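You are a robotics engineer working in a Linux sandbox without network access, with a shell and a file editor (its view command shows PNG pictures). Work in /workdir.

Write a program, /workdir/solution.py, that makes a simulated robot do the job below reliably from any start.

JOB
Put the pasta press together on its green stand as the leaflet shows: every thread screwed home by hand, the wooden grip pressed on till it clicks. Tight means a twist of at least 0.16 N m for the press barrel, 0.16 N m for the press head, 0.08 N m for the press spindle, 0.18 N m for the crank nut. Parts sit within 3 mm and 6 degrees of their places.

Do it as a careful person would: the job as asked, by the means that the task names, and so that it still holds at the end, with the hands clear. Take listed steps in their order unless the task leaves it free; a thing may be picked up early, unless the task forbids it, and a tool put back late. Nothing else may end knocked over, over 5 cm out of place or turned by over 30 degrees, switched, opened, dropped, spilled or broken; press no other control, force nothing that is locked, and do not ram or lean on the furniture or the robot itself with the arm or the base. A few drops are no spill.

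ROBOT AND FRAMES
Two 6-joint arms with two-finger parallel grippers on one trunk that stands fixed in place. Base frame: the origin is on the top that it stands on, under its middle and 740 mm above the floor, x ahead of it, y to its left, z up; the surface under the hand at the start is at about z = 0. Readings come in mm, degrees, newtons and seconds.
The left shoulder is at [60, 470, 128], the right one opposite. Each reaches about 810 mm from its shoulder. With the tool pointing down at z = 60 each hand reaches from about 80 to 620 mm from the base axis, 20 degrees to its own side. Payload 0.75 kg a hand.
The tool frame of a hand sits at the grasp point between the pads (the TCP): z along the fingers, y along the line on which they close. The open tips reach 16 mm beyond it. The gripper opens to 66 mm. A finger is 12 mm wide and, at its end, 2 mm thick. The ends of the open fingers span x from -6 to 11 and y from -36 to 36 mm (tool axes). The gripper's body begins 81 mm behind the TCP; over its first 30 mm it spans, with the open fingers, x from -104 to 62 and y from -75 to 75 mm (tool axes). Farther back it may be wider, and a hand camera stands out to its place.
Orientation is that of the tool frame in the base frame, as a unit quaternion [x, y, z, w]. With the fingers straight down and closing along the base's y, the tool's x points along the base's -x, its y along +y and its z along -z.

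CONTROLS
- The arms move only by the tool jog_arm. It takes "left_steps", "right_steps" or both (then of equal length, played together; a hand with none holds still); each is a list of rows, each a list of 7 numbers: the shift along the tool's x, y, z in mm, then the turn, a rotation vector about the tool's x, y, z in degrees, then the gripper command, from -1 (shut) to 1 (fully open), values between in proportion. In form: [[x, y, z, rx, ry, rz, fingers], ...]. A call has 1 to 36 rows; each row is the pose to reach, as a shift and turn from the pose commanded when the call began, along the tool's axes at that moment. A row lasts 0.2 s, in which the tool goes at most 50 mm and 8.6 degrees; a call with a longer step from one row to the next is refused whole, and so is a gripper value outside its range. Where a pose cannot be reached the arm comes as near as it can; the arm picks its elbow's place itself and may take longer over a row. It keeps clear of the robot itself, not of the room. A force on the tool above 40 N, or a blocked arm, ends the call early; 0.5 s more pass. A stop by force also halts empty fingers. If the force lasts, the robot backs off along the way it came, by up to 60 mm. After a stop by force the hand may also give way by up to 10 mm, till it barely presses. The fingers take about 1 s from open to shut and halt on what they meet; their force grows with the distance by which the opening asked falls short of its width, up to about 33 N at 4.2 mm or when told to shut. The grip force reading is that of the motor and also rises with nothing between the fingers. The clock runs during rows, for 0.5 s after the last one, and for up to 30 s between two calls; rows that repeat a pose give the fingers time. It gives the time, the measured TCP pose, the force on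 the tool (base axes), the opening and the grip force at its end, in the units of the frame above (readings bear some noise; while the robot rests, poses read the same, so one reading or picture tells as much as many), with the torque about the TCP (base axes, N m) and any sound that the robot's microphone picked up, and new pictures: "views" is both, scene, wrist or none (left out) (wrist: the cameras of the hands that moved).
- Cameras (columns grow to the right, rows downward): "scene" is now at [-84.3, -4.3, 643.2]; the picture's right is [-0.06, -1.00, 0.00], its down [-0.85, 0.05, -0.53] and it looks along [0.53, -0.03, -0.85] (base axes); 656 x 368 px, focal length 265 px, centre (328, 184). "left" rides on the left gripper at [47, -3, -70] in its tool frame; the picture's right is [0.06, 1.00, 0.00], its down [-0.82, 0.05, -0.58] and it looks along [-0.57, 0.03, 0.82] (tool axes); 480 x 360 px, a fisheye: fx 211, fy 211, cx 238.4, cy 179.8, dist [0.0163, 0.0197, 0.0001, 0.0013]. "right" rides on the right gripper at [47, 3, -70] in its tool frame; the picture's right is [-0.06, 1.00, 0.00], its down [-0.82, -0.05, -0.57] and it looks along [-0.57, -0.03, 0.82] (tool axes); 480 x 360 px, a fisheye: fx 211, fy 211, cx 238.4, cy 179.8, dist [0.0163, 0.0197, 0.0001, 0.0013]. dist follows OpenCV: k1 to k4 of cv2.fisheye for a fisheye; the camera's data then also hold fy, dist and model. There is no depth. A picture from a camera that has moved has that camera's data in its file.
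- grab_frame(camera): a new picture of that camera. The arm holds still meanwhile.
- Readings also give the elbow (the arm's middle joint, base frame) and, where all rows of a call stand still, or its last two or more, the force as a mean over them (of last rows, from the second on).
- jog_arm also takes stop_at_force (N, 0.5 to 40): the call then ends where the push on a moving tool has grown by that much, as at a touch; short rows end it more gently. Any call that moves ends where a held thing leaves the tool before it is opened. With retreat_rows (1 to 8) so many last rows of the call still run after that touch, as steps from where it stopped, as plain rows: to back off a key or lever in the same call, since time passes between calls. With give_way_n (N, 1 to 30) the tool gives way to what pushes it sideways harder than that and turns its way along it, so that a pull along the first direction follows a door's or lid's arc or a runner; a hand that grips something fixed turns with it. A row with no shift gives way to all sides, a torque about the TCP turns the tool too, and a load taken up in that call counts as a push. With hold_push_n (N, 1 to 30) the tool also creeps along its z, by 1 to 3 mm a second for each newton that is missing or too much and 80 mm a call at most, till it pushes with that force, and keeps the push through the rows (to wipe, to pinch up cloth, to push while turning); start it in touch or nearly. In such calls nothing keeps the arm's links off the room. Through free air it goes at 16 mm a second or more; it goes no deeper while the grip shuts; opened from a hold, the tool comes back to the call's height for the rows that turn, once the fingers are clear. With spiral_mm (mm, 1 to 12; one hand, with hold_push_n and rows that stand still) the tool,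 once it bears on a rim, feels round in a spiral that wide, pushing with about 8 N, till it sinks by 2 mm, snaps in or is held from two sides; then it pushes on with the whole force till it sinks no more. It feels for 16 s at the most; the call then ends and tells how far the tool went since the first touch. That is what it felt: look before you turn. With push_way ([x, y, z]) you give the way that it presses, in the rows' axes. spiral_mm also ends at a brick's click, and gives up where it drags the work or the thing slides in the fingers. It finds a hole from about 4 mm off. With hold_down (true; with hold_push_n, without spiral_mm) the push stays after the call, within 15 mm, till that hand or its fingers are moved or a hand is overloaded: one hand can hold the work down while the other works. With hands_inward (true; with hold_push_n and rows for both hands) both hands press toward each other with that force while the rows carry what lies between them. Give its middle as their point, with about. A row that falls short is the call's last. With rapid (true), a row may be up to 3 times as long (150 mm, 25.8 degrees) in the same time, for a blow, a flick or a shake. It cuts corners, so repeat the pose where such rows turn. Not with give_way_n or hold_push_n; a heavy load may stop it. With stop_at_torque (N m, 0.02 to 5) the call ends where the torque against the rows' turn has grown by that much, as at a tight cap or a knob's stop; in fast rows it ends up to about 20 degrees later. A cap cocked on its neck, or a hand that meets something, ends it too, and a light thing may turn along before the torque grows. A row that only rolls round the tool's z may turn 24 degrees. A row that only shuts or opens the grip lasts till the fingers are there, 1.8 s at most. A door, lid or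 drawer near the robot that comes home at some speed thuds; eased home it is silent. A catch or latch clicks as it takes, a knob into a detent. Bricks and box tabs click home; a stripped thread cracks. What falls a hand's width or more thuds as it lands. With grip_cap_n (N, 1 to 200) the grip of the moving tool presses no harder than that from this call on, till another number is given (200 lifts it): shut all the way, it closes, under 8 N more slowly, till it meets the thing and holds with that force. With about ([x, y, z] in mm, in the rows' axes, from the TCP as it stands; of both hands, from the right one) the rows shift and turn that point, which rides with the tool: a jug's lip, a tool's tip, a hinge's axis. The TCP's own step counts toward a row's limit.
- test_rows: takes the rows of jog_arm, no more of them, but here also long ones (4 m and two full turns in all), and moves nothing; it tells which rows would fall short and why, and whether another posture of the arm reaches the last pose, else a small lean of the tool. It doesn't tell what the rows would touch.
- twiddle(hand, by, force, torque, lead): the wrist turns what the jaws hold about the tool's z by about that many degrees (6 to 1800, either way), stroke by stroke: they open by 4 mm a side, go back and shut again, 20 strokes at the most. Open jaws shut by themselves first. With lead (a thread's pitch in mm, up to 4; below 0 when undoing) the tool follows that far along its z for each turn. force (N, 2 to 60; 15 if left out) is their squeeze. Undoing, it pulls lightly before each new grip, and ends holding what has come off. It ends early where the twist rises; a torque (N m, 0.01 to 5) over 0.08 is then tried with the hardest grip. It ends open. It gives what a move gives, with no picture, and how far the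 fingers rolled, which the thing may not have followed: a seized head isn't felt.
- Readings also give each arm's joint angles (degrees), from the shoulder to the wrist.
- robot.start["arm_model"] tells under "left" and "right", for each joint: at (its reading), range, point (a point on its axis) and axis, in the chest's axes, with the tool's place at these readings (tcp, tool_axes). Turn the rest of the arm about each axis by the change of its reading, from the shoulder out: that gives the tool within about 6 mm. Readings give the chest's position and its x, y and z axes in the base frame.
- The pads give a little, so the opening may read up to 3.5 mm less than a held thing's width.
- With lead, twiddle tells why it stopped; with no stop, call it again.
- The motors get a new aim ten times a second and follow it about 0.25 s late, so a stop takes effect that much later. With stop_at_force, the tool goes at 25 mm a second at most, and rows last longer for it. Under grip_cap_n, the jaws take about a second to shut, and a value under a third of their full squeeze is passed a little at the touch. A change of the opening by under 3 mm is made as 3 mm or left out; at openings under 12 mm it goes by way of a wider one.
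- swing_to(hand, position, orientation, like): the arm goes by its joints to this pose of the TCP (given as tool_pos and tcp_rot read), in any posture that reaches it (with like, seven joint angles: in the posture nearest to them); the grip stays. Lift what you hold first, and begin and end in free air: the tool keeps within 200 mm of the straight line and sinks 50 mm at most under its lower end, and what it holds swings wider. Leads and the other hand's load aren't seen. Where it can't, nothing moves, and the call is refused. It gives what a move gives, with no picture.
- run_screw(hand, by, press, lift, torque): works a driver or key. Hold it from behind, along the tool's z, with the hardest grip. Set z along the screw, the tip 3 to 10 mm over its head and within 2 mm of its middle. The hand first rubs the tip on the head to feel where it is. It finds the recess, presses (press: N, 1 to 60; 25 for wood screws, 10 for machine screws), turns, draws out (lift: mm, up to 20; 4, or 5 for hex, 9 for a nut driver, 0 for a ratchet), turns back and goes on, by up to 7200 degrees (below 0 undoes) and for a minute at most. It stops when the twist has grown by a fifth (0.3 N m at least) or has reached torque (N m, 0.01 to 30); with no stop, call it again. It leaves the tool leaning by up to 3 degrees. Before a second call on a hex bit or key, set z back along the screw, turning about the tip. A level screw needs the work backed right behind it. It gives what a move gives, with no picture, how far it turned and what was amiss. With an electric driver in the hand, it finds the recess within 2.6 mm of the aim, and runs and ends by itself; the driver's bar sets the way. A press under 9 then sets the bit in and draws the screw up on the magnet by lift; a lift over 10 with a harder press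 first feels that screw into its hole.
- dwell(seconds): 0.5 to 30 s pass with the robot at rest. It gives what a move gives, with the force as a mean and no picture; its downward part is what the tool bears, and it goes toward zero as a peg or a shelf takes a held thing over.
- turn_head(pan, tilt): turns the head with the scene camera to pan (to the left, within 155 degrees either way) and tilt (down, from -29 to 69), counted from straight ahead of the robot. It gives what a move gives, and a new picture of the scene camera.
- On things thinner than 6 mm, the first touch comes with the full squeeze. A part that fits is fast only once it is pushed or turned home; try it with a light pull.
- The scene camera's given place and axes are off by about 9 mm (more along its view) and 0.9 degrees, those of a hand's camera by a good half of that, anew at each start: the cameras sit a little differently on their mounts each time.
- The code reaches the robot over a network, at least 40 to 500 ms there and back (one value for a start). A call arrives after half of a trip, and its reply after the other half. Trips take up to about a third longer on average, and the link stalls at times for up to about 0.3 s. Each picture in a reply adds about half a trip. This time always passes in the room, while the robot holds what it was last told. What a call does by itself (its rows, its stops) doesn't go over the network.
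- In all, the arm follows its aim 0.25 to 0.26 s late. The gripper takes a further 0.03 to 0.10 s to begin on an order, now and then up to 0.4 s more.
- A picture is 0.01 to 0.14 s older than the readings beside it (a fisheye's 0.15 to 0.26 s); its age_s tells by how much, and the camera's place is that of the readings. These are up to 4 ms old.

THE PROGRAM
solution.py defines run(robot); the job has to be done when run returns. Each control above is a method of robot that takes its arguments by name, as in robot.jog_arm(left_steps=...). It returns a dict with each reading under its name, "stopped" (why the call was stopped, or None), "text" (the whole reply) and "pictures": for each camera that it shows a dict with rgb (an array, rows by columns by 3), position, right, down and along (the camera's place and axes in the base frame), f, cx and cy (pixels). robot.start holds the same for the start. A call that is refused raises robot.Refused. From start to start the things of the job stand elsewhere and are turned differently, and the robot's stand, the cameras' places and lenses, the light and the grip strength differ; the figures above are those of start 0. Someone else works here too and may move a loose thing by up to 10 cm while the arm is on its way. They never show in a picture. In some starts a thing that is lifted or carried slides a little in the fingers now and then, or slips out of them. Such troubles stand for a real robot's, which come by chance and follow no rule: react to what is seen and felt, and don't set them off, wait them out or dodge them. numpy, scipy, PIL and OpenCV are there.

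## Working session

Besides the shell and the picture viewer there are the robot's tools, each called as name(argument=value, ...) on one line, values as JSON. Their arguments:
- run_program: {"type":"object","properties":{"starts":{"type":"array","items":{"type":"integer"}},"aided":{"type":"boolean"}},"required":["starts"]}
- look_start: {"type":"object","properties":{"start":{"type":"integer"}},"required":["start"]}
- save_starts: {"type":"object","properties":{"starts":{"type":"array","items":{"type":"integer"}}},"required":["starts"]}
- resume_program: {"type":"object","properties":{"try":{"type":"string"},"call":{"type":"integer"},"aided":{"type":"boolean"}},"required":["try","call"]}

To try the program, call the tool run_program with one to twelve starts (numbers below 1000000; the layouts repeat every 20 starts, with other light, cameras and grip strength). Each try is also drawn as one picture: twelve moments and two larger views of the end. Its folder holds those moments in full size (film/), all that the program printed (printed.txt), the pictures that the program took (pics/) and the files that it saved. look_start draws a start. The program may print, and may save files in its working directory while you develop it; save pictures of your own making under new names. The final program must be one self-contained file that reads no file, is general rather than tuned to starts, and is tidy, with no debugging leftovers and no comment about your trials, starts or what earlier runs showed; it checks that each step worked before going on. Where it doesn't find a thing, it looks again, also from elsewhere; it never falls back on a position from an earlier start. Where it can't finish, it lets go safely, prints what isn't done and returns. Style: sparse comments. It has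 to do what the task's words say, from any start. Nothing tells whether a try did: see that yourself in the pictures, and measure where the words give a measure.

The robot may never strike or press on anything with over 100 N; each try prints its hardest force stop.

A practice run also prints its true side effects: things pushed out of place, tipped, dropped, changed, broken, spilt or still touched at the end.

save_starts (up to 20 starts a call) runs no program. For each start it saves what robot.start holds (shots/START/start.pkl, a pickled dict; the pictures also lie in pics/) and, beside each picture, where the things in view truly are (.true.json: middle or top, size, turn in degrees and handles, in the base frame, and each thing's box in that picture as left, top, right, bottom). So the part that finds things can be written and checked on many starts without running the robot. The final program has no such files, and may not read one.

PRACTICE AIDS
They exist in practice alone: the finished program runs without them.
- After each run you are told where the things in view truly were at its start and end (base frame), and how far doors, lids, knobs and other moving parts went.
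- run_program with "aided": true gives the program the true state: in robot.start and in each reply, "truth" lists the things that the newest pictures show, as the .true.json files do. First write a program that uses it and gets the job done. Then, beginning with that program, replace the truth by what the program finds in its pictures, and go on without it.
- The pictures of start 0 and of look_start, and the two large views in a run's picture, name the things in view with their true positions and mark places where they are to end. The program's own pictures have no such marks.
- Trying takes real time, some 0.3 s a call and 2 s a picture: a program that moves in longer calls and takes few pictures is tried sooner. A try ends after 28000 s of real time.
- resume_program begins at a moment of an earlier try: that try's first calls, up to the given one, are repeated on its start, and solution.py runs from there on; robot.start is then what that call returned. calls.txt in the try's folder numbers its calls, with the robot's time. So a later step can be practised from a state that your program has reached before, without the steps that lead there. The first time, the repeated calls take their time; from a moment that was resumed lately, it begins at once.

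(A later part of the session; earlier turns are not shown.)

```bash
cd /workdir; cat dev/m5_survey.py
```

```text
from m4_motion import *


# ---------------------------------------------------------------- looking round

ALL_ROUND = np.arange(0, 360, 6) * DEG


class Cell:
    """The two arms and what they know of the room."""

    def __init__(self, robot):
        self.robot, self.room = robot, Room()
        self.arms = [Arm(robot, self.room, hand) for hand in SIDE]
        self.views = []
        self.arms[0].other, self.arms[1].other = self.arms[::-1]

    def park(self, arm):
        side = SIDE[arm.hand]
        arm.travel(frame((280, 435 * side, 250), pointing(-9 * DEG * side, 10 * DEG)))
        arm.parked = True

    def use(self, arm):
        """Clears the other arm away, unless it holds something."""
        if not arm.other.parked and not arm.other.held:
            self.park(arm.other)

    def look_at(self, arm, X, distance, elevation, swing=0, past=()):
        """A view with X in the free part of the picture, from about this side and past these bodies, or None."""
        to = X - shoulder(arm.hand)
        for extra, lower in [(e, l) for l in (0, 12, -12, 25) for e in (0, -20, 20, -45, 45, -80, 80)]:
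            azimuth, down = np.arctan2(to[1], to[0]) + (swing + extra) * DEG, min(elevation - lower, 90) * DEG
            R = pointing(azimuth, 77 * DEG - down)
            eye = X - distance * rz(azimuth) @ [np.cos(down), 0, -np.sin(down)]
            T = frame(eye - R @ arm.mount[:3, 3], R)
            q = arm.links.inverse(T)
            if leeway(q) < 0 or any(shape.distance(carry(inv(at), np.linspace(X, eye, 20)[2:])).min() < 3 for shape, at in past):
                continue
            if arm.clearance([q], arm.cloud(OPEN), arm.other.bodies() if arm.other.held else ()) > 30:
                self.use(arm)
                if arm.route(T, OPEN):
                    arm.travel(T, opening=OPEN, look=True)
                    return arm.view
        return None

    def overview(self, arm, lane):
        self.use(arm)
        for x, lean in ((390, 22), (290, 3), (160, -3)):
            T = frame((x, lane * SIDE[arm.hand], 250), pointing(0, lean * DEG))
            if leeway(arm.links.inverse(T)) > 0:
                arm.travel(T, opening=OPEN, look=True)
                self.views.append(arm.view)

    def find_stand(self):
        for lane in (200, 90, 310):
            first = len(self.views)
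            for arm in self.arms:
                self.overview(arm, lane)
            fits = [fit for fit in map(spot_stand, self.views[first:]) if fit and fit.score > 0.6 and fit.count > 60]
            if fits:
                return fits
        raise Trouble('the green stand is nowhere to be seen')

    def survey(self):
        """Finds the stand, and calibrates both arms on it and on their own fingertips."""
        poses = self.room.poses
        poses['leaflet'] = frame((440, 0, 0))
        fits = self.find_stand()
        tips = [Fit(view, fingertips(view.gap), view.tool, spread(5, 0.7), reach=24, hidden=False) for view in self.views]
        tips = [fit for fit in tips if fit.score > 0.8]
        best = max(fits, key=lambda fit: fit.score * fit.count).pose
        poses['stand'] = frame(best[:3, 3] * [1, 1, 0], rz(wrap(yaw_of(best), np.pi)))
        fits = [fit for fit in fits if np.linalg.norm(between(fit.pose, best)[:2]) < 70]
        for fit in fits:
            fit.pose = fit.pose @ frame(R=rz(np.pi * round((yaw_of(fit.pose) - yaw_of(poses['stand'])) / np.pi)))
        for arm in self.arms[::-1]:
            for distance, elevation, swing in ((300, 65, 0), (240, 75, 70), (200, 45, 45), (230, 35, 0), (200, 50, -45),
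                                               (240, 75, -80), (190, 65, -10)):
                poses['stand'] = self.recalibrate(fits, tips)
                view = self.look_at(arm, poses['stand'][:3, 3] + 35 * UP, distance, elevation, swing)
                if view:
                    self.views.append(view)
                    fit = Fit(view, SHAPES['stand'], poses['stand'], spread(8, 3), reach=12)
                    fit = fit if fit.score > 0.7 else spot_stand(view)
                    if fit and fit.score > 0.7 and abs(between(fit.pose, poses['stand'])[5]) < 0.3:
                        fits.append(fit)
        poses['stand'] = self.recalibrate(fits, tips)
        fits = [Fit(view, SHAPES['stand'], poses['stand'], spread(4, 1)) for view in self.views]
        fits = [fit for fit in fits if fit.score > 0.7 and fit.count > 40]
        if any(sum(fit.view.arm is arm for fit in fits) < 3 for arm in self.arms):
            raise Trouble('the cameras cannot be calibrated on the stand')
        poses['stand'] = self.recalibrate(fits, tips)
        self.room.walls[0] = poses['stand'][0, 3] + 380
        leaflet = spot_leaflet(self.views[:8], self.room.bodies(['leaflet']))
        if leaflet is not None:
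            poses['leaflet'] = leaflet
        self.locate(list(LOOSE), self.views)

    def recalibrate(self, fits, tips):
        stand = calibrate(self.arms, self.room.poses['stand'], fits, tips)
        for view in self.views:
            view.place()
        return stand

    def confirm(self, name, pose, views, slack=1.0):
        """The likeness of a thing at about this pose over the views that show the place, and its fitted pose."""
        shape, others, good, marks = SHAPES[name], self.room.bodies([name]), [], []
        middle = carry(pose, shape.middle)
        if name == 'spindle':
            yaw = np.arctan2(pose[1, 2], pose[0, 2])
            return spot_spindle(views, self.room.cover([name]), self.room.floor, middle[:2], (5 * slack,) * 2,
                                yaw + np.linspace(-5, 5, 7) * slack * DEG, 1.0)
        basis = spread((2 * slack, 2 * slack, 0.8), (0.3, 0.3, 3 * slack), about=middle - pose[:3, 3])
        for view in views:
            far = np.linalg.norm(middle - view.eye)
            if far < 480 and view.inside(view.project(middle)):
                fit = Fit(view, shape, pose, basis, others, reach=12 if far < 100 * slack else 6)
                like, part = likeness(name, fit)
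                if part > 0.4:
                    marks.append((like, (part / far) ** 2))
                    good += [fit] * int(like > 0.45)
        return (np.average([m[0] for m in marks], weights=[m[1] for m in marks]) if marks else None,
                fuse(good) if good else pose)

    def locate(self, names, views, least=0.66):
        """Enters those of the things into the room that the views show in a place not yet taken."""
        poses, others = self.room.poses, self.room.bodies()
        frees = [view.free(others) for view in views]
        for name in sorted(names, key=lambda name: (name == 'spindle', -SHAPES[name].size)):
            if name == 'spindle':
                score, pose = spot_spindle(views, self.room.bodies(), self.room.floor, (280, 0), (330, 520), ALL_ROUND)
                if score > 0.68:
                    poses[name] = pose
                continue
            found = [c for view, free in zip(views, frees) for c in spot(view, name, others, free)]
            tried = []
            for like, fit in sorted(found, key=lambda c: -c[0]):
                ends = carry(fit.pose, [(0, 0, 0), 2 * fit.shape.middle])
                fresh = all(np.abs(ends - earlier).max() > 12 for _, _, earlier in tried)
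                near = name not in poses or np.linalg.norm((fit.pose - poses[name])[:3, 3]) < 140
                if like > 0.45 and len(tried) < 4 and fresh and near and self.room.clearance(ends.mean(0)[None], table=False) > 0:
                    score, pose = self.confirm(name, fit.pose, views)
                    tried.append((score or 0, pose, ends))
            score, pose, _ = max(tried, key=lambda t: t[0], default=(0, None, None))
            if score > least:
                poses[name] = pose

    def view_of(self, X, distance, elevation, swing):
        """An unhindered view of a place by the nearer hand or else the other, or None."""
        arms = sorted(self.arms, key=lambda arm: -SIDE[arm.hand] * X[1])
        past = [(shape, T) for shape, T in self.room.bodies() if shape.distance(carry(inv(T), X[None]))[0] > 0]
        return next(filter(None, (self.look_at(arm, X, distance, elevation, swing, past) for arm in arms)), None)

    def examine(self, name, place):
        """Looks closely at a place, and enters a thing into the room if it lies there, in whatever way."""
        room, views = self.room, []
        for elevation, swing in ((85, 0), (55, 50), (55, -50), (45, 0)):
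            view = len(views) < 3 and self.view_of(place + 14 * UP, 190, elevation, swing)
            if view and all(np.linalg.norm(view.eye - other.eye) > 30 for other in views):
                views.append(view)
        if not views:
            return False
        if name == 'spindle':
            like, pose = spot_spindle(views, room.cover(), room.floor, place[:2], (25, 25), ALL_ROUND, 1.5)
        else:
            view, slope = max(views, key=lambda view: unit(view.eye - place)[2]), np.zeros(3)
            centres = [ground.mean(0) for ground in blots(view, name, view.free(room.cover()), place[2] + 16, 0.6)]
            centre = min(centres, key=lambda centre: np.linalg.norm(centre - place), default=np.inf)
            if np.linalg.norm(centre - place) < 55:
                slope = (view.eye - centre) / (view.eye - centre)[2] - UP
                level = room.floor(centre) if place[2] < 40 else place[2]
                place = centre + (slope + UP) * (level - centre[2])
            like, pose = spot_anyhow(views, name, room.bodies(), place, slope)
        if like > 0.62:
            room.poses[name] = pose
        return like > 0.62

    def hints(self, name, view, cover):
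        """Places in a view where a thing may be."""
        if name == 'spindle':
            score, pose = spot_spindle([view], cover, self.room.floor, view.eye[:2], (260, 260), ALL_ROUND)
            centres = [carry(pose, SHAPES[name].middle)] * int(score > 0.55)
        else:
            centres = [ground.mean(0) for ground in blots(view, name, cv2.erode(view.free(cover), np.ones((5, 5))), 16, 0.6)]
        return [np.r_[X[:2], self.room.floor(X)] for X in centres]

    def search(self, name):
        """Looks the table over for a thing, outward from where it was last seen."""
        room, examined = self.room, []
        near = room.last_seen.get(name, room.poses['stand'][:3, 3]) * [1, 1, 0]
        grid = np.array([(x, y, 22.0) for x in range(-30, 671, 50) for y in range(-500, 551, 50)])
        for distance, swing in ((270, 0), (200, 60)):
            todo = np.array([room.clearance(X[None], ['holder'], table=False) > 5 for X in grid])
            while todo.any():
                index = np.argmin(np.linalg.norm(grid - near, axis=1) + 1e6 * ~todo)
                view, todo[index] = self.view_of(grid[index], distance, 82, swing), False
                if view is None:
                    continue
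                self.locate([other for other in LOOSE if other not in room.poses and other != name], [view])
                for place in sorted(self.hints(name, view, room.cover()), key=lambda X: np.linalg.norm(X - near))[:3]:
                    if all(np.linalg.norm(place - other) > 25 for other in examined):
                        examined.append(place)
                        if self.examine(name, place):
                            return
                free = cv2.erode(view.free(room.cover()), np.ones((25, 25)))
                seen = sample(free, view.project(grid)[:, None])[:, 0, 0] > 0.9
                todo &= ~seen | (np.linalg.norm(grid - view.eye, axis=1) > 1.35 * distance)
            examined.clear()
        raise Trouble(f'the {name} is nowhere to be seen')
```

```bash
cd /workdir; cat dev/m6_handling.py
```

```text
from m5_survey import *


# ---------------------------------------------------------------- picking up and putting down

PAD = np.array([2.0, 0.0, 10.0])
STEEPEST = 52

# Where the pads take a part, as (width, height up its axis): when it stands, when it lies, and if need be.
HOLDS = {
    'die': [(40.6, 14), (40.6, 13), (40.6, 8)],
    'barrel': [(44, 78), (44, 50), (45, 94), (58, 6)],
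    'piston': [(36.8, 45), (36.8, 42), (36.8, 15)],
    'head': [(56.5, 11), (56.5, 11)],
    'spindle': [(24.2, 50), (24.2, 50), (12.5, 25)],
    'nut': [(24, 10.5), (24, 10), (24, 6)],
    'grip': [(23.2, 38), (23.2, 38)],
}
CRANK_HOLDS = [(17.5, frame((25, 0, 9.5))), (17.5, frame((48, 0, 9.5))), (9, frame((42, 0, 4.5), rx(90 * DEG)))]
CRANK_SETTINGS = [(0,), (-62,), (0, 50), (0, -50)]

# The tool's pose in the part's frame, the width held, the fingers' lean from the part's axis, their opening before.
Grasp = namedtuple('Grasp', 'pose width lean opening')


def hand_at(point, azimuth, lean, roll=0.0):
    """The tool's pose with the pads at a point."""
    R = pointing(azimuth, lean) @ rz(roll)
    return frame(point - R @ PAD, R)


def heading(T):
    """The azimuth that a tool's fingers lean toward."""
    return np.arctan2(-T[0, 1], T[1, 1])


def steepness(T):
    """Degrees by which a tool's fingers are off straight down."""
    return 180 - tilt_of(T) / DEG


def tidy(name, T):
    """A resting part's pose with its free turn fixed: x along the base's if it stands, else downward."""
    tilt = tilt_of(T) / DEG
    if name == 'crank':
        return frame(T[:3, 3], rz(yaw_of(T))) if tilt < 8 else T
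    if not 8 < tilt < 172:
        return frame(T[:3, 3], ry(np.pi * (tilt > 90)))
    return frame(T[:3, 3], rz(np.arctan2(T[1, 2], T[0, 2])) @ ry(tilt * DEG))


@lru_cache(None)
def family(name, lying, shifting):
    """All grasps that may seat a part, or that may at least shift it."""
    if name == 'crank':
        holds, azimuths = (CRANK_HOLDS, (0, 180)) if shifting else (CRANK_HOLDS[:1], (0,))
    else:
        holds = [(width, frame(z * UP)) for width, z in (HOLDS[name] if shifting else [HOLDS[name][lying]])]
        azimuths = range(0, 360, 15)
    leans = range(0, 181, 10) if shifting else range(0, 36, 5) if name == 'crank' else range(15, 76, 5)
    found = []
    for (width, at), lean, roll in product(holds, leans, (0, 180) if shifting else (0,)):
        poses = [at @ hand_at(0, azimuth * DEG, lean * DEG, roll * DEG) for azimuth in azimuths]
        if SHAPES[name].distance(carry(poses[0], fingers(round(width + 5)).cloud)).min() > 0:
            found += [Grasp(T, width, lean, min(OPEN, width + 18)) for T in poses]
    return found


def setting(name, grasp):
    """The best way to set a part down in a grasp, as (cost, its pose). From the odd ones the crank tips over flat."""
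    options = []
    for rank, way in enumerate(CRANK_SETTINGS if name == 'crank' else LOOSE[name][1][:2]):
        for spin in (0,) if name == 'crank' else np.array([0, np.pi]) - heading(grasp):
            rest = at_rest(name, *way) @ frame(R=rz(spin))
            steep = steepness(rest @ grasp)
            if steep < 100:
                rest[2, 3] += max(0, 1 - carry(rest @ grasp, fingers(30).cloud)[:, 2].min())
                low = carry(rest @ grasp, GRIPPER.cloud)[:, 2].min() < 9 or steep > STEEPEST + 3
                options.append((3 * min(rank, 1) + rank + (steep / 60) ** 2 + 20 * low, rest))
    return min(options, key=lambda option: option[0], default=(np.inf, None))


def grasps(name, pose, floor, shifting):
    """(cost, grasp) for those grasps of a resting part that come from above and stay off the floor."""
    tilt, down, found = tilt_of(pose) / DEG, -pose[2, :3], []
    for grasp in family(name, int(tilt > 45), shifting):
        steep, across = steepness(pose @ grasp.pose), grasp.pose[:3, 1]
        skew = abs(np.arcsin(down @ across)) / DEG
        if steep > STEEPEST or skew > 46:
            continue
        for cost, opening in ((0, grasp.opening), (0.7, min(OPEN, grasp.width + 8))):
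            room = carry(pose @ grasp.pose, fingers(round(opening)).cloud)[:, 2].min() - floor
            sink = min(room - 0.3, grasp.width / 7 * np.sin(tilt * DEG))
            if sink < -2:
                continue
            T = shifted(grasp.pose, sink * (down - across * (down @ across)))
            if shifting:
                cost += (steep / 45) ** 2 + ((carry(T, PAD) - SHAPES[name].middle) ** 2).sum() / 40 ** 2 + setting(name, T)[0]
            else:
                cost += ((grasp.lean - 20 - 0.39 * tilt) / 25) ** 2
            found.append((cost + (skew / 18) ** 2, grasp._replace(pose=T, opening=opening)))
    return found


def strain(arm, poses):
    """How near its joints' limits an arm comes in these poses; infinite beyond them."""
    path = np.array([arm.links.inverse(T) for T in poses])
    slack = np.minimum(path - JOINT_LOW, JOINT_HIGH - path).min(0)
    if slack.min() < 0:
        return np.inf
    return (np.clip(1 - slack / (20 * DEG), 0, 1) ** 2).sum() + 0.3 * (path[:, 3] ** 2).max() + 0.03 * (path[:, 5] ** 2).max()


def approach(T):
    return [backed(T, by) for by in (0, 25, 60)]


class Handler(Cell):
    def __init__(self, robot):
        super().__init__(robot)
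        self.built = []

    def crowding(self, arm, poses, opening, skip):
        """How near a hand comes to other things in these poses; infinite if too near."""
        body = arm.clearance([arm.links.inverse(T) for T in poses], GRIPPER.cloud)
        if body < 7:
            return np.inf
        tips = self.room.clearance(np.vstack([carry(T, fingers(round(opening)).cloud) for T in poses]), skip, table=False)
        return np.inf if tips < -1 else max(0, 1 - body / 30) + max(0, 1 - tips / 12) + max(0, 3 - tips)

    def cheapest(self, options, skip=()):
        """The best of (cost, arm, the hand's poses, its opening, result), as (cost, arm, result), or None."""
        options = [(cost + strain(arm, poses), arm, poses, *rest) for cost, arm, poses, *rest in options if cost < np.inf]
        best = None
        for cost, arm, poses, opening, result in sorted(options, key=lambda option: option[0]):
            if cost >= (best[0] if best else np.inf):
                break
            cost += self.crowding(arm, poses, opening, skip)
            if cost < (best[0] if best else np.inf):
                best = (cost, arm, result)
        return best

    def best_grasp(self, name, pose, onward=None):
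        """The best hand and grasp for a part; onward(arm, grasp) is the cost of what follows."""
        floor = self.room.floor(carry(pose, SHAPES[name].middle))
        options = [(cost + (onward(arm, grasp) if onward else 0), arm, approach(pose @ grasp.pose), grasp.opening, grasp)
                   for cost, grasp in grasps(name, pose, floor, onward is None) for arm in self.arms]
        return self.cheapest(options, [name])

    def refit(self, arm, name, slack):
        """Checks a part's place in the arm's last view, and looks for it there if it has gone."""
        poses = self.room.poses
        like, pose = self.confirm(name, poses[name], [arm.view], slack)
        if like is not None and like > 0.55:
            poses[name] = tidy(name, pose)
            return
        self.room.forget(name)
        self.locate([name], [arm.view], 0.82)
        raise Trouble(f'the {name} is not where it was')

    def glance(self, arm, name):
        """Notes other things that have turned up in the arm's last view."""
        self.locate([other for other in LOOSE if other not in (name, 'spindle', *self.built)], [arm.view], 0.72)

    def in_hand(self, arm):
        """Measures how the held part sits in the fingers, in the arm's last view."""
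        name, tool = arm.held, arm.view.tool
        pad, axes, others, fits = carry(tool, PAD), tool[:3, :3], self.room.bodies([name]), []
        for pivot, slip in [(0, 0)] + [(p, s) for s in (0, 6, -6) for p in (10, -10, 22, -22, 0, 36, -36)]:
            guess = tool @ frame(PAD, ry(pivot * DEG)) @ frame(-PAD) @ inv(arm.grasp)
            guess = shifted(guess, -slip * guess[:3, 2])
            basis = spread(np.array([1.5, 0.5, 1.5]), np.array([0.7, 3.0, 0.7]), axes, about=pad - guess[:3, 3])
            fits.append(Fit(arm.view, SHAPES[name], guess, basis, others, reach=12))
            if fits[0].score > 0.75 and fits[0].surprise < 3:
                break
        fit = max(fits, key=lambda fit: fit.score)
        if fit.score < 0.65:
            raise Trouble(f'the {name} cannot be made out in the fingers')
        arm.grasp = inv(fit.pose) @ tool
        return fit

    def pick(self, arm, name, grasp):
        poses = self.room.poses
        self.use(arm)
        arm.travel(backed(poses[name] @ grasp.pose, 60), opening=grasp.opening, look=True)
        self.refit(arm, name, 2)
        self.glance(arm, name)
        if self.crowding(arm, approach(poses[name] @ grasp.pose)[:2], arm.opening, [name]) == np.inf:
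            raise Trouble(f'something is in the way of the {name}')
        arm.line(backed(poses[name] @ grasp.pose, 22), 9, look=True)
        self.refit(arm, name, 1)
        T = poses[name] @ grasp.pose
        arm.settle(backed(T, 20), PAD, 1.5, 4)
        arm.line(shifted(T, UP), 4)
        arm.settle(T, PAD, 1.0, 1.5)
        arm.grip(0)
        part = poses[name]
        self.room.forget(name)
        if abs(arm.gap - grasp.width) > 3.5:
            raise Trouble(f'the fingers missed the {name}')
        held = inv(arm.tool) @ part
        held[1, 3] -= carry(held, carry(grasp.pose, PAD))[1]
        arm.held, arm.grasp, arm.width = name, inv(held), arm.gap
        off = shifted(T, 12 * UP)
        arm.follow(slide(T, off, 4) + slide(off, backed(off, 45), 9), look=True)
        self.in_hand(arm)

    def free_place(self, arm, name, onward):
        """A clear place on the table for the held part, from which its next grasp is a good one."""
        here, rest, best, tried = arm.load[:2, 3], setting(name, arm.grasp)[1], (np.inf, None), 0
        spots = sorted(((x, y) for x in range(130, 451, 40) for y in range(-280, 361, 40)),
                       key=lambda spot: np.linalg.norm(spot - here) + 2 * np.hypot(spot[0] - 230, spot[1]))
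        for spot in spots if rest is not None else ():
            if (np.linalg.norm(spot - self.room.poses['stand'][:2, 3]) < 135
                    or self.room.clearance(np.array([[*spot, 10.0]]), table=False) < 35):
                continue
            for yaw in np.arange(0, 360, 30) * DEG:
                pose = frame((*spot, 0), rz(yaw)) @ rest
                cost = strain(arm, approach(pose @ arm.grasp))
                if cost > min(best[0], 2) or self.room.clearance(carry(pose, SHAPES[name].cloud), table=False) < 22:
                    continue
                cost += self.crowding(arm, approach(pose @ arm.grasp), min(OPEN, arm.width + 14), [name])
                if cost < best[0]:
                    then = self.best_grasp(name, tidy(name, pose), onward)
                    best = min(best, (cost + (then[0] if then else 6), pose), key=lambda option: option[0])
            tried += best[1] is not None
            if best[0] < 1.2 + 0.3 * tried:
                break
        if best[1] is None:
            raise Trouble(f'there is no free place for the {name}')
        return best[1]

    def put_down(self, arm, onward=None):
        """Sets the held part on the table, if it can in the way it usually rests."""
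        name = arm.held
        for _ in range(3):
            pose = self.free_place(arm, name, onward)
            arm.travel(shifted(pose @ arm.grasp, 50 * UP), look=True)
            with suppress(Trouble):
                self.in_hand(arm)
            self.glance(arm, name)
            if self.room.clearance(carry(pose, SHAPES[name].cloud), table=False) > 15:
                break
        T = pose @ arm.grasp
        arm.line(shifted(T, 8 * UP), 8)
        arm.settle(shifted(T, 7 * UP), PAD, 3, 2)
        arm.line(shifted(T, -1.5 * UP), 2.5)
        self.room.poses[name] = tidy(name, frame((*arm.load[:2, 3], pose[2, 3]), pose[:3, :3]))
        self.let_go(arm, backed(T, 55))
        if name == 'crank' and tilt_of(pose) > 8 * DEG:
            self.room.forget(name)

    def let_go(self, arm, away):
        arm.held = None
        arm.grip(min(OPEN, arm.width + 14))
        arm.line(away, 8, look=True)

    def resting(self, name):
        """A part's pose, after a search if it is not known."""
        poses = self.room.poses
        if name not in poses:
            self.search(name)
        poses[name] = tidy(name, poses[name])
        return poses[name]

    def pushes(self, name):
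        """Options for pushing a part 45 mm along the table with the shut fingertips."""
        room, shape, pose = self.room, SHAPES[name], self.room.poses[name]
        cloud, middle = carry(pose, shape.cloud), carry(pose, shape.middle)
        for angle in np.arange(0, 360, 20) * DEG:
            way = rz(angle)[:, 0]
            gaps = [room.clearance(cloud + by * way, [name], table=False) for by in (0, 12, 25, 45)]
            if min(gaps) < min(gaps[0], 0) - 1.5:
                continue
            then = self.best_grasp(name, shifted(pose, 45 * way))
            cost = min(then[0] if then else 12, 12) - gaps[-1] / 10
            for extra, z in ((0, room.floor(middle) + 5.5), (1, cloud[:, 2].max() - 4)):
                X = np.r_[middle[:2], z] - 100 * way
                reach = shape.enter(carry(inv(pose), X), (way @ pose[:3, :3])[None])[0]
                for azimuth, lean in product(range(0, 360, 30), (10, 25, 40)) if reach < np.inf else ():
                    R = pointing(azimuth * DEG, lean * DEG)
                    T = frame(X + (reach - 9) * way - R @ (3.8, 0, 16), R)
                    if shape.distance(carry(inv(pose) @ T, fingers(0).cloud)).min() > 1:
                        path = [shifted(T, 45 * UP), T, shifted(T, 52 * way)]
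                        yield from ((cost + extra + (lean / 50) ** 2, arm, path, 0, path) for arm in self.arms)

    def nudge(self, name):
        plan = self.cheapest(self.pushes(name), [name])
        if plan is None:
            self.room.forget(name)
            raise Trouble(f'no hand can take the {name} where it lies')
        _, arm, (over, behind, end) = plan
        self.use(arm)
        arm.travel(over, opening=0)
        arm.line(shifted(behind, 2 * UP), 5)
        arm.settle(behind, PAD, 2.0, 1.5)
        arm.line(end, 2.5)
        self.room.poses[name][:3, 3] += end[:3, 3] - behind[:3, 3]
        self.room.forget(name)
        arm.line(shifted(end, 45 * UP), 8)

    def shift(self, name, onward=None):
        """Moves a part to a better place on the table."""
        plan = self.best_grasp(name, self.resting(name))
        if plan is None:
            return self.nudge(name)
        self.pick(plan[1], name, plan[2])
        self.put_down(plan[1], onward)

    def fetch(self, name, onward):
        """Takes a part in a grasp that suits what follows, by way of the table if need be. Returns the arm."""
        for patience in (1.5, 3.0, np.inf, np.inf, np.inf):
            pose = self.resting(name)
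            plan = self.best_grasp(name, pose, onward)
            detour = None if plan and plan[0] < patience else self.best_grasp(name, pose)
            if plan and (detour is None or plan[0] < detour[0] + patience - 0.3):
                self.pick(plan[1], name, plan[2])
                return plan[1]
            self.shift(name, onward)
        raise Trouble(f'the {name} cannot be taken the right way')
```

```bash
cd /workdir; cat dev/m7_assembly.py
```

```text
from m6_handling import *


# ---------------------------------------------------------------- putting the press together

# In the leaflet's order. Heights of each part's foot: where it meets its seat, where the hand lets go of it,
# where it then rests, and at home; and the parts that show where the seat is.
Seat = namedtuple('Seat', 'rim low rests home marks')
SEATS = {
    'die': Seat(95.0, 90.0, 89.0, 89.0, ['stand']),
    'barrel': Seat(95.5, 91.5, 91.5, 83.3, ['stand', 'die']),
    'piston': Seat(187.0, 159.0, 105.0, 105.0, ['barrel']),
    'head': Seat(188.3, 185.7, 185.7, 176.7, ['barrel']),
    'spindle': Seat(210.3, 206.0, 206.0, 170.0, ['head']),
    'crank': Seat(240.3, 235.0, 234.0, 229.0, ['head', 'spindle']),
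    'nut': Seat(254.3, 248.5, 248.4, 241.0, ['head', 'spindle']),
    'grip': Seat(263.0, 250.0, 242.3, 241.2, ['crank']),
}

# Turns from where a thread takes to where it is home, and the twist that counts as tight.
THREADS = {'barrel': (2.5, 0.16), 'head': (3.0, 0.16), 'spindle': (4.5, 0.08), 'nut': (6.0, 0.18)}

# Offsets tried when a part does not find its seat: along the fingers' heading, and across it.
PECKS = [(0, 0), (0, 0), (1.5, 0), (-1.5, 0), (0, 1.3), (0, -1.3), (3, 0), (-3, 0)]
TIP = np.array([8.8, 0.0, 15.9])


class Assembly(Handler):
    def axis(self, name):
        """The point on the table under a part's seat."""
        if name == 'grip':
            return carry(self.room.poses['crank'], (CRANK_THROW, 0, 0)) * [1, 1, 0]
        return self.room.poses['stand'][:3, 3]

    def bearing(self, arm, name):
        to = self.axis(name) - arm.links.base
        return np.arctan2(to[1], to[0])

    def berth(self, arm, name, grasp, width):
        """The best way to hold a part over its seat in this grasp, as (cost, arm, the part's yaw), or None."""
        seat = SEATS[name]
        if name == 'crank':
            yaws = self.square + np.arange(4) * np.pi / 2
        else:
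            yaws = self.bearing(arm, name) - heading(grasp) + np.arange(-45, 46, 15) * DEG
        options = [(0, arm, [frame(self.axis(name) + z * UP, rz(yaw)) @ grasp for z in (seat.low, seat.rim + 30)],
                    min(OPEN, width + 14), yaw) for yaw in yaws]
        return self.cheapest(options, [name, *self.built, 'stand'])

    def seating_cost(self, name):
        known = {}

        def cost(arm, grasp):
            kind = arm, grasp.lean, round(carry(grasp.pose, PAD)[2] / 5)
            if kind not in known:
                known[kind] = self.berth(arm, name, grasp.pose, grasp.width)
            return known[kind][0] if known[kind] else np.inf
        return cost

    def sight_seat(self, view, name, others):
        """How far a view shows a part's seat from where it is believed to be."""
        poses, pull, weight = self.room.poses, np.zeros(3), np.eye(3) * 0.1
        for mark in SEATS[name].marks:
            fit = Fit(view, SHAPES[mark], poses[mark], spread((1.2, 1.2, 0.6), (0, 0, 0.7 * (mark == 'crank'))),
                      others + self.room.bodies([mark, name]))
            if fit.score > 0.6:
                point = carry(inv(poses[mark]), self.axis(name))
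                trust = np.linalg.inv(fit.covariance[:3, :3] + 0.1 * np.eye(3))
                pull, weight = pull + trust @ (carry(fit.pose, point) - self.axis(name)), weight + trust
        return np.linalg.solve(weight, pull)

    def watch(self, arm, name):
        """Brings the other hand to where its camera sees a part's seat from the side. Returns it, or None."""
        swing = np.clip(wrap(heading(arm.tool) + np.pi / 2 - self.bearing(arm.other, name), np.pi) / DEG, -45, 45)
        return self.look_at(arm.other, self.axis(name) + SEATS[name].rim * UP, 160, 22, swing) and arm.other

    def measure(self, arm, watcher, name):
        """Measures the held part against its seat, whose place in the arm's last view it returns."""
        held = self.in_hand(arm)
        own = self.sight_seat(arm.view, name, [(held.shape, held.pose)]) * [1, 1, 0]
        if watcher:
            watcher.look()
            hand = arm.bodies(load=False)
            gauge = self.sight_seat(watcher.view, name, hand + [(held.shape, held.pose)]) - own
            guess = shifted(held.pose, gauge)
            basis = spread(np.array([2.5, 0.4, 2.0]), np.array([0.4, 3.0, 0.4]), rz(heading(arm.tool)),
                           about=carry(arm.tool, PAD) - held.pose[:3, 3])
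            fit = Fit(watcher.view, held.shape, guess, basis, hand + self.room.bodies([name]), reach=12)
            self.dev = fit, held
            if fit.score > 0.6:
                arm.grasp = inv(shifted(fit.pose, -gauge)) @ arm.tool
        return self.axis(name) + own

    def sunk(self, arm, watcher, name):
        """Whether the held part's foot has gone into its seat."""
        seat, place = SEATS[name], self.measure(arm, watcher, name)
        foot = arm.load[:3, 3] - place
        return foot[2] < seat.rim - min(0.6 * (seat.rim - seat.low), 3.2) and np.linalg.norm(foot[:2]) < 3

    def scrub(self, arm, name, T):
        """Bears lightly on the seat's rim and feels round for the way in."""
        path = slide(arm.target, T, 1e9) * 30
        for i, pose in enumerate(path):
            radius = 2.4 * min((i + 1) / 24, (29 - i) / 5)
            twist = 6 * DEG * np.sin(0.45 * i) * radius / 2.4 * (name == 'crank')
            path[i] = (arm.links.inverse(spun(pose, self.axis(name), twist))
                       + arm.steer(arm.foot, radius * np.array([np.cos(0.8 * i), np.sin(0.8 * i)])))
        arm.play(path, look=True)

    def insert(self, arm, name):
        """Lowers the held part into its seat."""
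        seat, berth = SEATS[name], self.berth(arm, name, arm.grasp, arm.width)
        if berth is None:
            raise Trouble(f'the {name} has turned in the fingers')

        def hand(z):
            return frame(place + z * UP, rz(berth[2])) @ arm.grasp

        place = self.axis(name)
        arm.travel(hand(seat.rim + 24), look=True)
        watcher = self.watch(arm, name)
        for ahead, aside in PECKS:
            place = self.measure(arm, watcher, name)
            if strain(arm, [hand(seat.rim)]) == np.inf:
                raise Trouble(f'the {name} has turned in the fingers')
            arm.line(hand(seat.rim + 14), 5)
            arm.settle(hand(seat.rim + 13), arm.foot, 2.0, 3.5)
            arm.look()
            place = self.measure(arm, watcher, name) + rz(heading(arm.tool)) @ [ahead, aside, 0]
            arm.settle(hand(arm.load[2, 3]), arm.foot, 1.5, 3.5)
            arm.lower(hand(seat.rim + 1.5), arm.foot)
            bottom = max(seat.low - 2, seat.rim - 6)
            arm.line(shifted(arm.target, (bottom - arm.load[2, 3]) * UP), 1.5, look=True)
            if not self.sunk(arm, watcher, name):
                self.scrub(arm, name, shifted(arm.target, -UP))
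                if not self.sunk(arm, watcher, name):
                    arm.line(shifted(arm.target, 30 * UP), 4, look=True)
                    continue
            if seat.low < bottom:
                arm.line(shifted(arm.target, (seat.low - bottom) * UP), 3)
            return
        raise Trouble(f'the {name} does not go into its seat')

    def sight_part(self, view, name, heights):
        """The best fit of a part at its seat, from guesses at these heights."""
        others, fits, R = self.room.bodies([name]), [], self.room.poses[name][:3, :3]
        for z in heights:
            tilt = (0.3, 5, 1) if name == 'crank' else 0.5
            fits.append(Fit(view, SHAPES[name], frame(self.axis(name) + z * UP, R), spread((0.6, 0.6, 2), tilt, R), others))
        return max(fits, key=lambda fit: fit.score)

    def inspect(self, name, heights, view=None):
        """Measures how high a part sits at its seat, from elsewhere if this view does not show it."""
        poses, middle = self.room.poses, self.axis(name) + (heights[0] + SHAPES[name].middle[2]) * UP
        for swing in (None, 30, -30):
            view = view if swing is None else self.view_of(middle, 170, 35, swing)
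            fit = view and self.sight_part(view, name, heights)
            if fit and fit.score > 0.65:
                poses[name] = frame(self.axis(name) + fit.pose[2, 3] * UP, poses[name][:3, :3])
                return fit.pose[2, 3]
        self.room.forget(name)
        raise Trouble(f'the {name} is not on the press')

    def inspect_piston(self, view):
        """Looks for the piston's blue top down in the barrel."""
        mouth = self.axis('piston') + SEATS['piston'].rim * UP
        for swing in (None, 30, -30):
            view = view if swing is None else self.view_of(mouth + 2 * UP, 150, 70, swing)
            if view:
                inner, rim = (view.project(circle(*mouth[:2], radius, mouth[2], 4)[0]) for radius in (5, 21.5))
                red, _, blue = sample(view.rgb, inner).mean(0)
                if blue > 1.15 * red and share(view, 'blue', rim) < 0.15:
                    return
        self.room.poses['piston'][2, 3] = mouth[2]
        self.room.forget('piston')
        raise Trouble('the piston is not down in the barrel')

    def accept(self, name, yaw=0.0, view=None):
        """Checks that a part has come to rest in its seat."""
        seat = SEATS[name]
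        self.room.poses[name] = frame(self.axis(name) + seat.rests * UP, rz(yaw))
        if name == 'piston':
            self.inspect_piston(view)
        else:
            self.inspect(name, (seat.rests, seat.rim, seat.home), view)
        self.built.append(name)

    def place(self, name):
        """Fetches a part and leaves it in its seat. One that was lost over its seat is looked for there first."""
        room, mouth = self.room, self.axis(name) + (SEATS[name].rim - 3) * UP
        seen = room.last_seen.get(name, np.zeros(3))
        if name not in room.poses and np.linalg.norm((seen - mouth - 35 * UP) / [60, 60, 75]) < 1:
            with suppress(Trouble):
                if name != 'crank':
                    return self.accept(name)
            self.examine(name, mouth)
        arm = self.fetch(name, self.seating_cost(name))
        room.heard = ''
        self.insert(arm, name)
        yaw = yaw_of(arm.load)
        room.poses[name] = arm.load
        self.let_go(arm, backed(arm.tool, 32))
        self.accept(name, yaw, arm.view)

    def strokes(self, name):
        """The best hand for screwing a part, with its lean and the ends of its stroke."""
        seat, (width, high), options = SEATS[name], HOLDS[name][0], []
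        for arm in self.arms:
            for lean, half, off in product((20, 25, 30, 35), (60, 45), (0, 15, -15)):
                first, last = self.bearing(arm, name) + np.array([off + half, off - half]) * DEG
                poses = [hand_at(self.axis(name) + (z + high) * UP, azimuth, lean * DEG)
                         for z in (seat.rests + 5, seat.home) for azimuth in np.linspace(first, last, 5)]
                cost = ((lean - 20) / 20) ** 2 + (60 - half) / 20
                options.append((cost, arm, poses, min(OPEN, width + 12), (lean * DEG, first, last)))
        best = self.cheapest(options, [*self.built, 'stand'])
        if best is None:
            raise Trouble(f'no hand can turn the {name}')
        return best[1], *best[2]

    def screw(self, name):
        """Screws a part home stroke by stroke, until it resists twice running with more than the twist asked."""
        seat, (turns, twist), (width, high), poses = SEATS[name], THREADS[name], HOLDS[name][0], self.room.poses
        arm, lean, first, last = self.strokes(name)
        axis, lead, wide = self.axis(name), (seat.rests - seat.home) / turns, min(OPEN, width + 12)
        top = poses[name][2, 3] if poses[name][2, 3] < seat.rests - 2 else seat.rests

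        def hand(azimuth, turned):
            return hand_at(axis + (max(top - lead * turned, seat.home) + high) * UP, azimuth, lean)

        def stroke(turned, angle, limit):
            arm.settle(hand(first, turned), PAD, 1.2, 2.0)
            arm.grip(0)
            if abs(arm.gap - width) > 3.5:
                raise Trouble(f'the fingers missed the {name}')
            start = heading(arm.tool)
            arm.follow([hand(first - a, turned + a / (2 * np.pi)) for a in np.linspace(0, angle, int(angle / (7 * DEG)) + 2)[1:]],
                       hold=1, stop_at_torque=limit)
            resisted, turned = bool(arm.stopped), turned + wrap(start - heading(arm.tool)) / (2 * np.pi)
            arm.grip(wide)
            return resisted, turned

        self.use(arm)
        middle = (first + last) / 2
        arm.travel(backed(hand(middle, 0), 40), opening=wide)
        arm.line(hand(middle, 0), 6)
        turned, stops = 0.0, 0
        while stops < 2 and turned < turns + 1:
            self.swing(arm, hand, first, turned)
            resisted, turned = stroke(turned, first - last, twist + 0.03)
            stops = stops + 1 if resisted else 0
        self.swing(arm, hand, first, turned)
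        stroke(turned, 30 * DEG, 2.5 * twist)
        arm.line(backed(arm.target, 32), 8, look=True)
        height = self.inspect(name, (seat.home, seat.rests), arm.view)
        if height > seat.rests - 2:
            self.built.remove(name)
        if abs(height - seat.home) > 2.2:
            raise Trouble(f'the {name} is not screwed home')

    def swing(self, arm, hand, azimuth, turned):
        now = heading(arm.target)
        arm.follow([hand(now + wrap(azimuth - now) * t, turned)
                    for t in np.linspace(0, 1, int(abs(wrap(azimuth - now)) / (7.5 * DEG)) + 2)])

    def press(self, name, point, azimuths, opening, force, done):
        """Presses down on a point with the fingertips, harder and harder, until done(height, force) or up to a force."""
        options = []
        for arm, lean in product(self.arms, range(10, 56, 5)):
            for azimuth in azimuths(arm):
                R = pointing(azimuth, lean * DEG)
                T = frame(point - R @ TIP, R)
                options.append(((lean / 30) ** 2, arm, [shifted(T, up * UP) for up in (-5, 30)], opening, T))
        best = self.cheapest(options, [*self.built, 'stand'])
        if best is None:
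            raise Trouble(f'no hand can press the {name}')
        _, arm, T = best
        self.use(arm)
        arm.travel(shifted(T, 30 * UP), opening=opening)
        arm.line(shifted(T, 7 * UP), 5)
        arm.settle(shifted(T, 6 * UP), TIP, 0.8, 2.5)
        for depth in range(4, 84, 4):
            arm.line(shifted(T, -depth * UP), 2, hold=2)
            if arm.stopped or arm.force[2] > force or done(carry(arm.tool, TIP)[2], arm.force[2]):
                break
        arm.line(shifted(T, 35 * UP), 6, look=True)
        return arm

    def find_square(self):
        spindle, sightings = self.room.poses['spindle'], []
        for arm in sorted(self.arms, key=lambda arm: arm.parked):
            for swing in (-45, -15, 15, 45):
                view = len(sightings) < 4 and self.look_at(arm, spindle[:3, 3] + 65 * UP, 125, 40, swing)
                fit = view and Fit(view, SHAPES['spindle'], spindle, spread(1, 0.1), self.room.bodies(['spindle']))
                if fit and fit.score > 0.6:
                    sightings.append((view, fit.pose[:3, 3]))
        if len(sightings) < 2:
            raise Trouble("the spindle's square cannot be made out")
        self.square = square_yaw(sightings)

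    def press_crank(self):
        seat, crank = SEATS['crank'], self.room.poses['crank']
        yaw = yaw_of(crank)
        arm = self.press('crank', carry(crank, (-5, 0, 13)), lambda arm: (yaw, yaw + np.pi), 15, 24,
                         lambda height, force: height < seat.home + 13.5 and force > 8)
        if self.inspect('crank', (seat.home, seat.rests), arm.view) > seat.home + 3:
            raise Trouble('the crank is not down on its square')

    def sight_crank(self):
        """Measures where the mounted crank points. Returns by how much it has turned since it was last seen."""
        crank, others = self.room.poses['crank'], self.room.bodies(['crank'])
        for swing in (0, 40, -40):
            view = self.view_of(carry(crank, (45, 0, 14)), 170, 50, swing)
            if view:
                fits = [Fit(view, SHAPES['crank'], crank @ frame(R=rz(turn * DEG)), spread(0.8, (0.3, 0.3, 4)), others, 12)
                        for turn in range(-48, 49, 8)]
                fit = max(fits, key=lambda fit: fit.score)
                if fit.score > 0.65:
                    self.room.poses['crank'] = frame(crank[:3, 3], rz(yaw_of(fit.pose)))
                    return between(crank, fit.pose)[5]
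        raise Trouble('the crank cannot be made out on the press')

    def press_grip(self):
        def clicked(*_):
            return 'snap' in self.room.heard or 'click' in self.room.heard

        seat, top = SEATS['grip'], carry(self.room.poses['grip'], (0, 0, 52))
        arm = self.press('grip', top, lambda arm: self.bearing(arm, 'grip') + np.array([0, 20, -20]) * DEG, 0, 35, clicked)
        if self.inspect('grip', (seat.home, seat.low), arm.view) > seat.home + 3 or not clicked():
            raise Trouble('the grip has not clicked home')

    def mount(self, name):
        if name == 'crank' and name not in self.built:
            self.find_square()
        if name == 'grip' and self.sight_crank() > 5 * DEG:
            # Tightening the nut draws the spindle tight as well.
            self.screw('nut')
            self.sight_crank()
        if name not in self.built:
            self.place(name)
        if name in THREADS:
            self.screw(name)
        elif name == 'crank':
            self.press_crank()
        elif name == 'grip':
            self.press_grip()
        self.room.poses[name][2, 3] = SEATS[name].home

    def recover(self, name):
        """Draws the hands back and empties them."""
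        for arm in sorted(self.arms, key=lambda arm: bool(arm.held)):
            for _ in range(0 if arm.parked else 3):
                with suppress(Trouble):
                    if not arm.held:
                        arm.grip(min(OPEN, max(arm.opening, arm.gap + 14)))
                    arm.draw_back()
                    if arm.held:
                        self.use(arm)
                        self.put_down(arm)
                    break
        if name not in self.room.poses:
            self.built = [other for other in self.built if other != name]
            self.robot.dwell(seconds=4)

    def make_room(self, name):
        """Moves a part away that would be hard to get at beside the finished press."""
        poses = self.room.poses
        if name in poses:
            poses['column'] = poses['stand']
            later = self.best_grasp(name, tidy(name, poses[name]))
            del poses['column']
            if later is None or later[0] > 1.7:
                self.shift(name)

    def persist(self, action, name, tries):
        for attempt in range(tries):
            try:
                return action(name)
            except Trouble:
                self.recover(name)
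                if attempt == tries - 1:
                    raise

    def withdraw(self):
        for arm in self.arms:
            with suppress(Trouble, self.robot.Refused):
                if not arm.held:
                    self.park(arm)


def run(robot):
    press, todo = Assembly(robot), list(SEATS)
    try:
        press.survey()
        for name in todo[2:]:
            press.persist(press.make_room, name, 4)
        while todo:
            press.persist(press.mount, todo[0], 7)
            todo.pop(0)
        print('The pasta press is put together.')
    except (Trouble, robot.Refused) as trouble:
        print(f"Stopped: {trouble}. Not done: {', '.join(todo)}.")
    press.withdraw()
```

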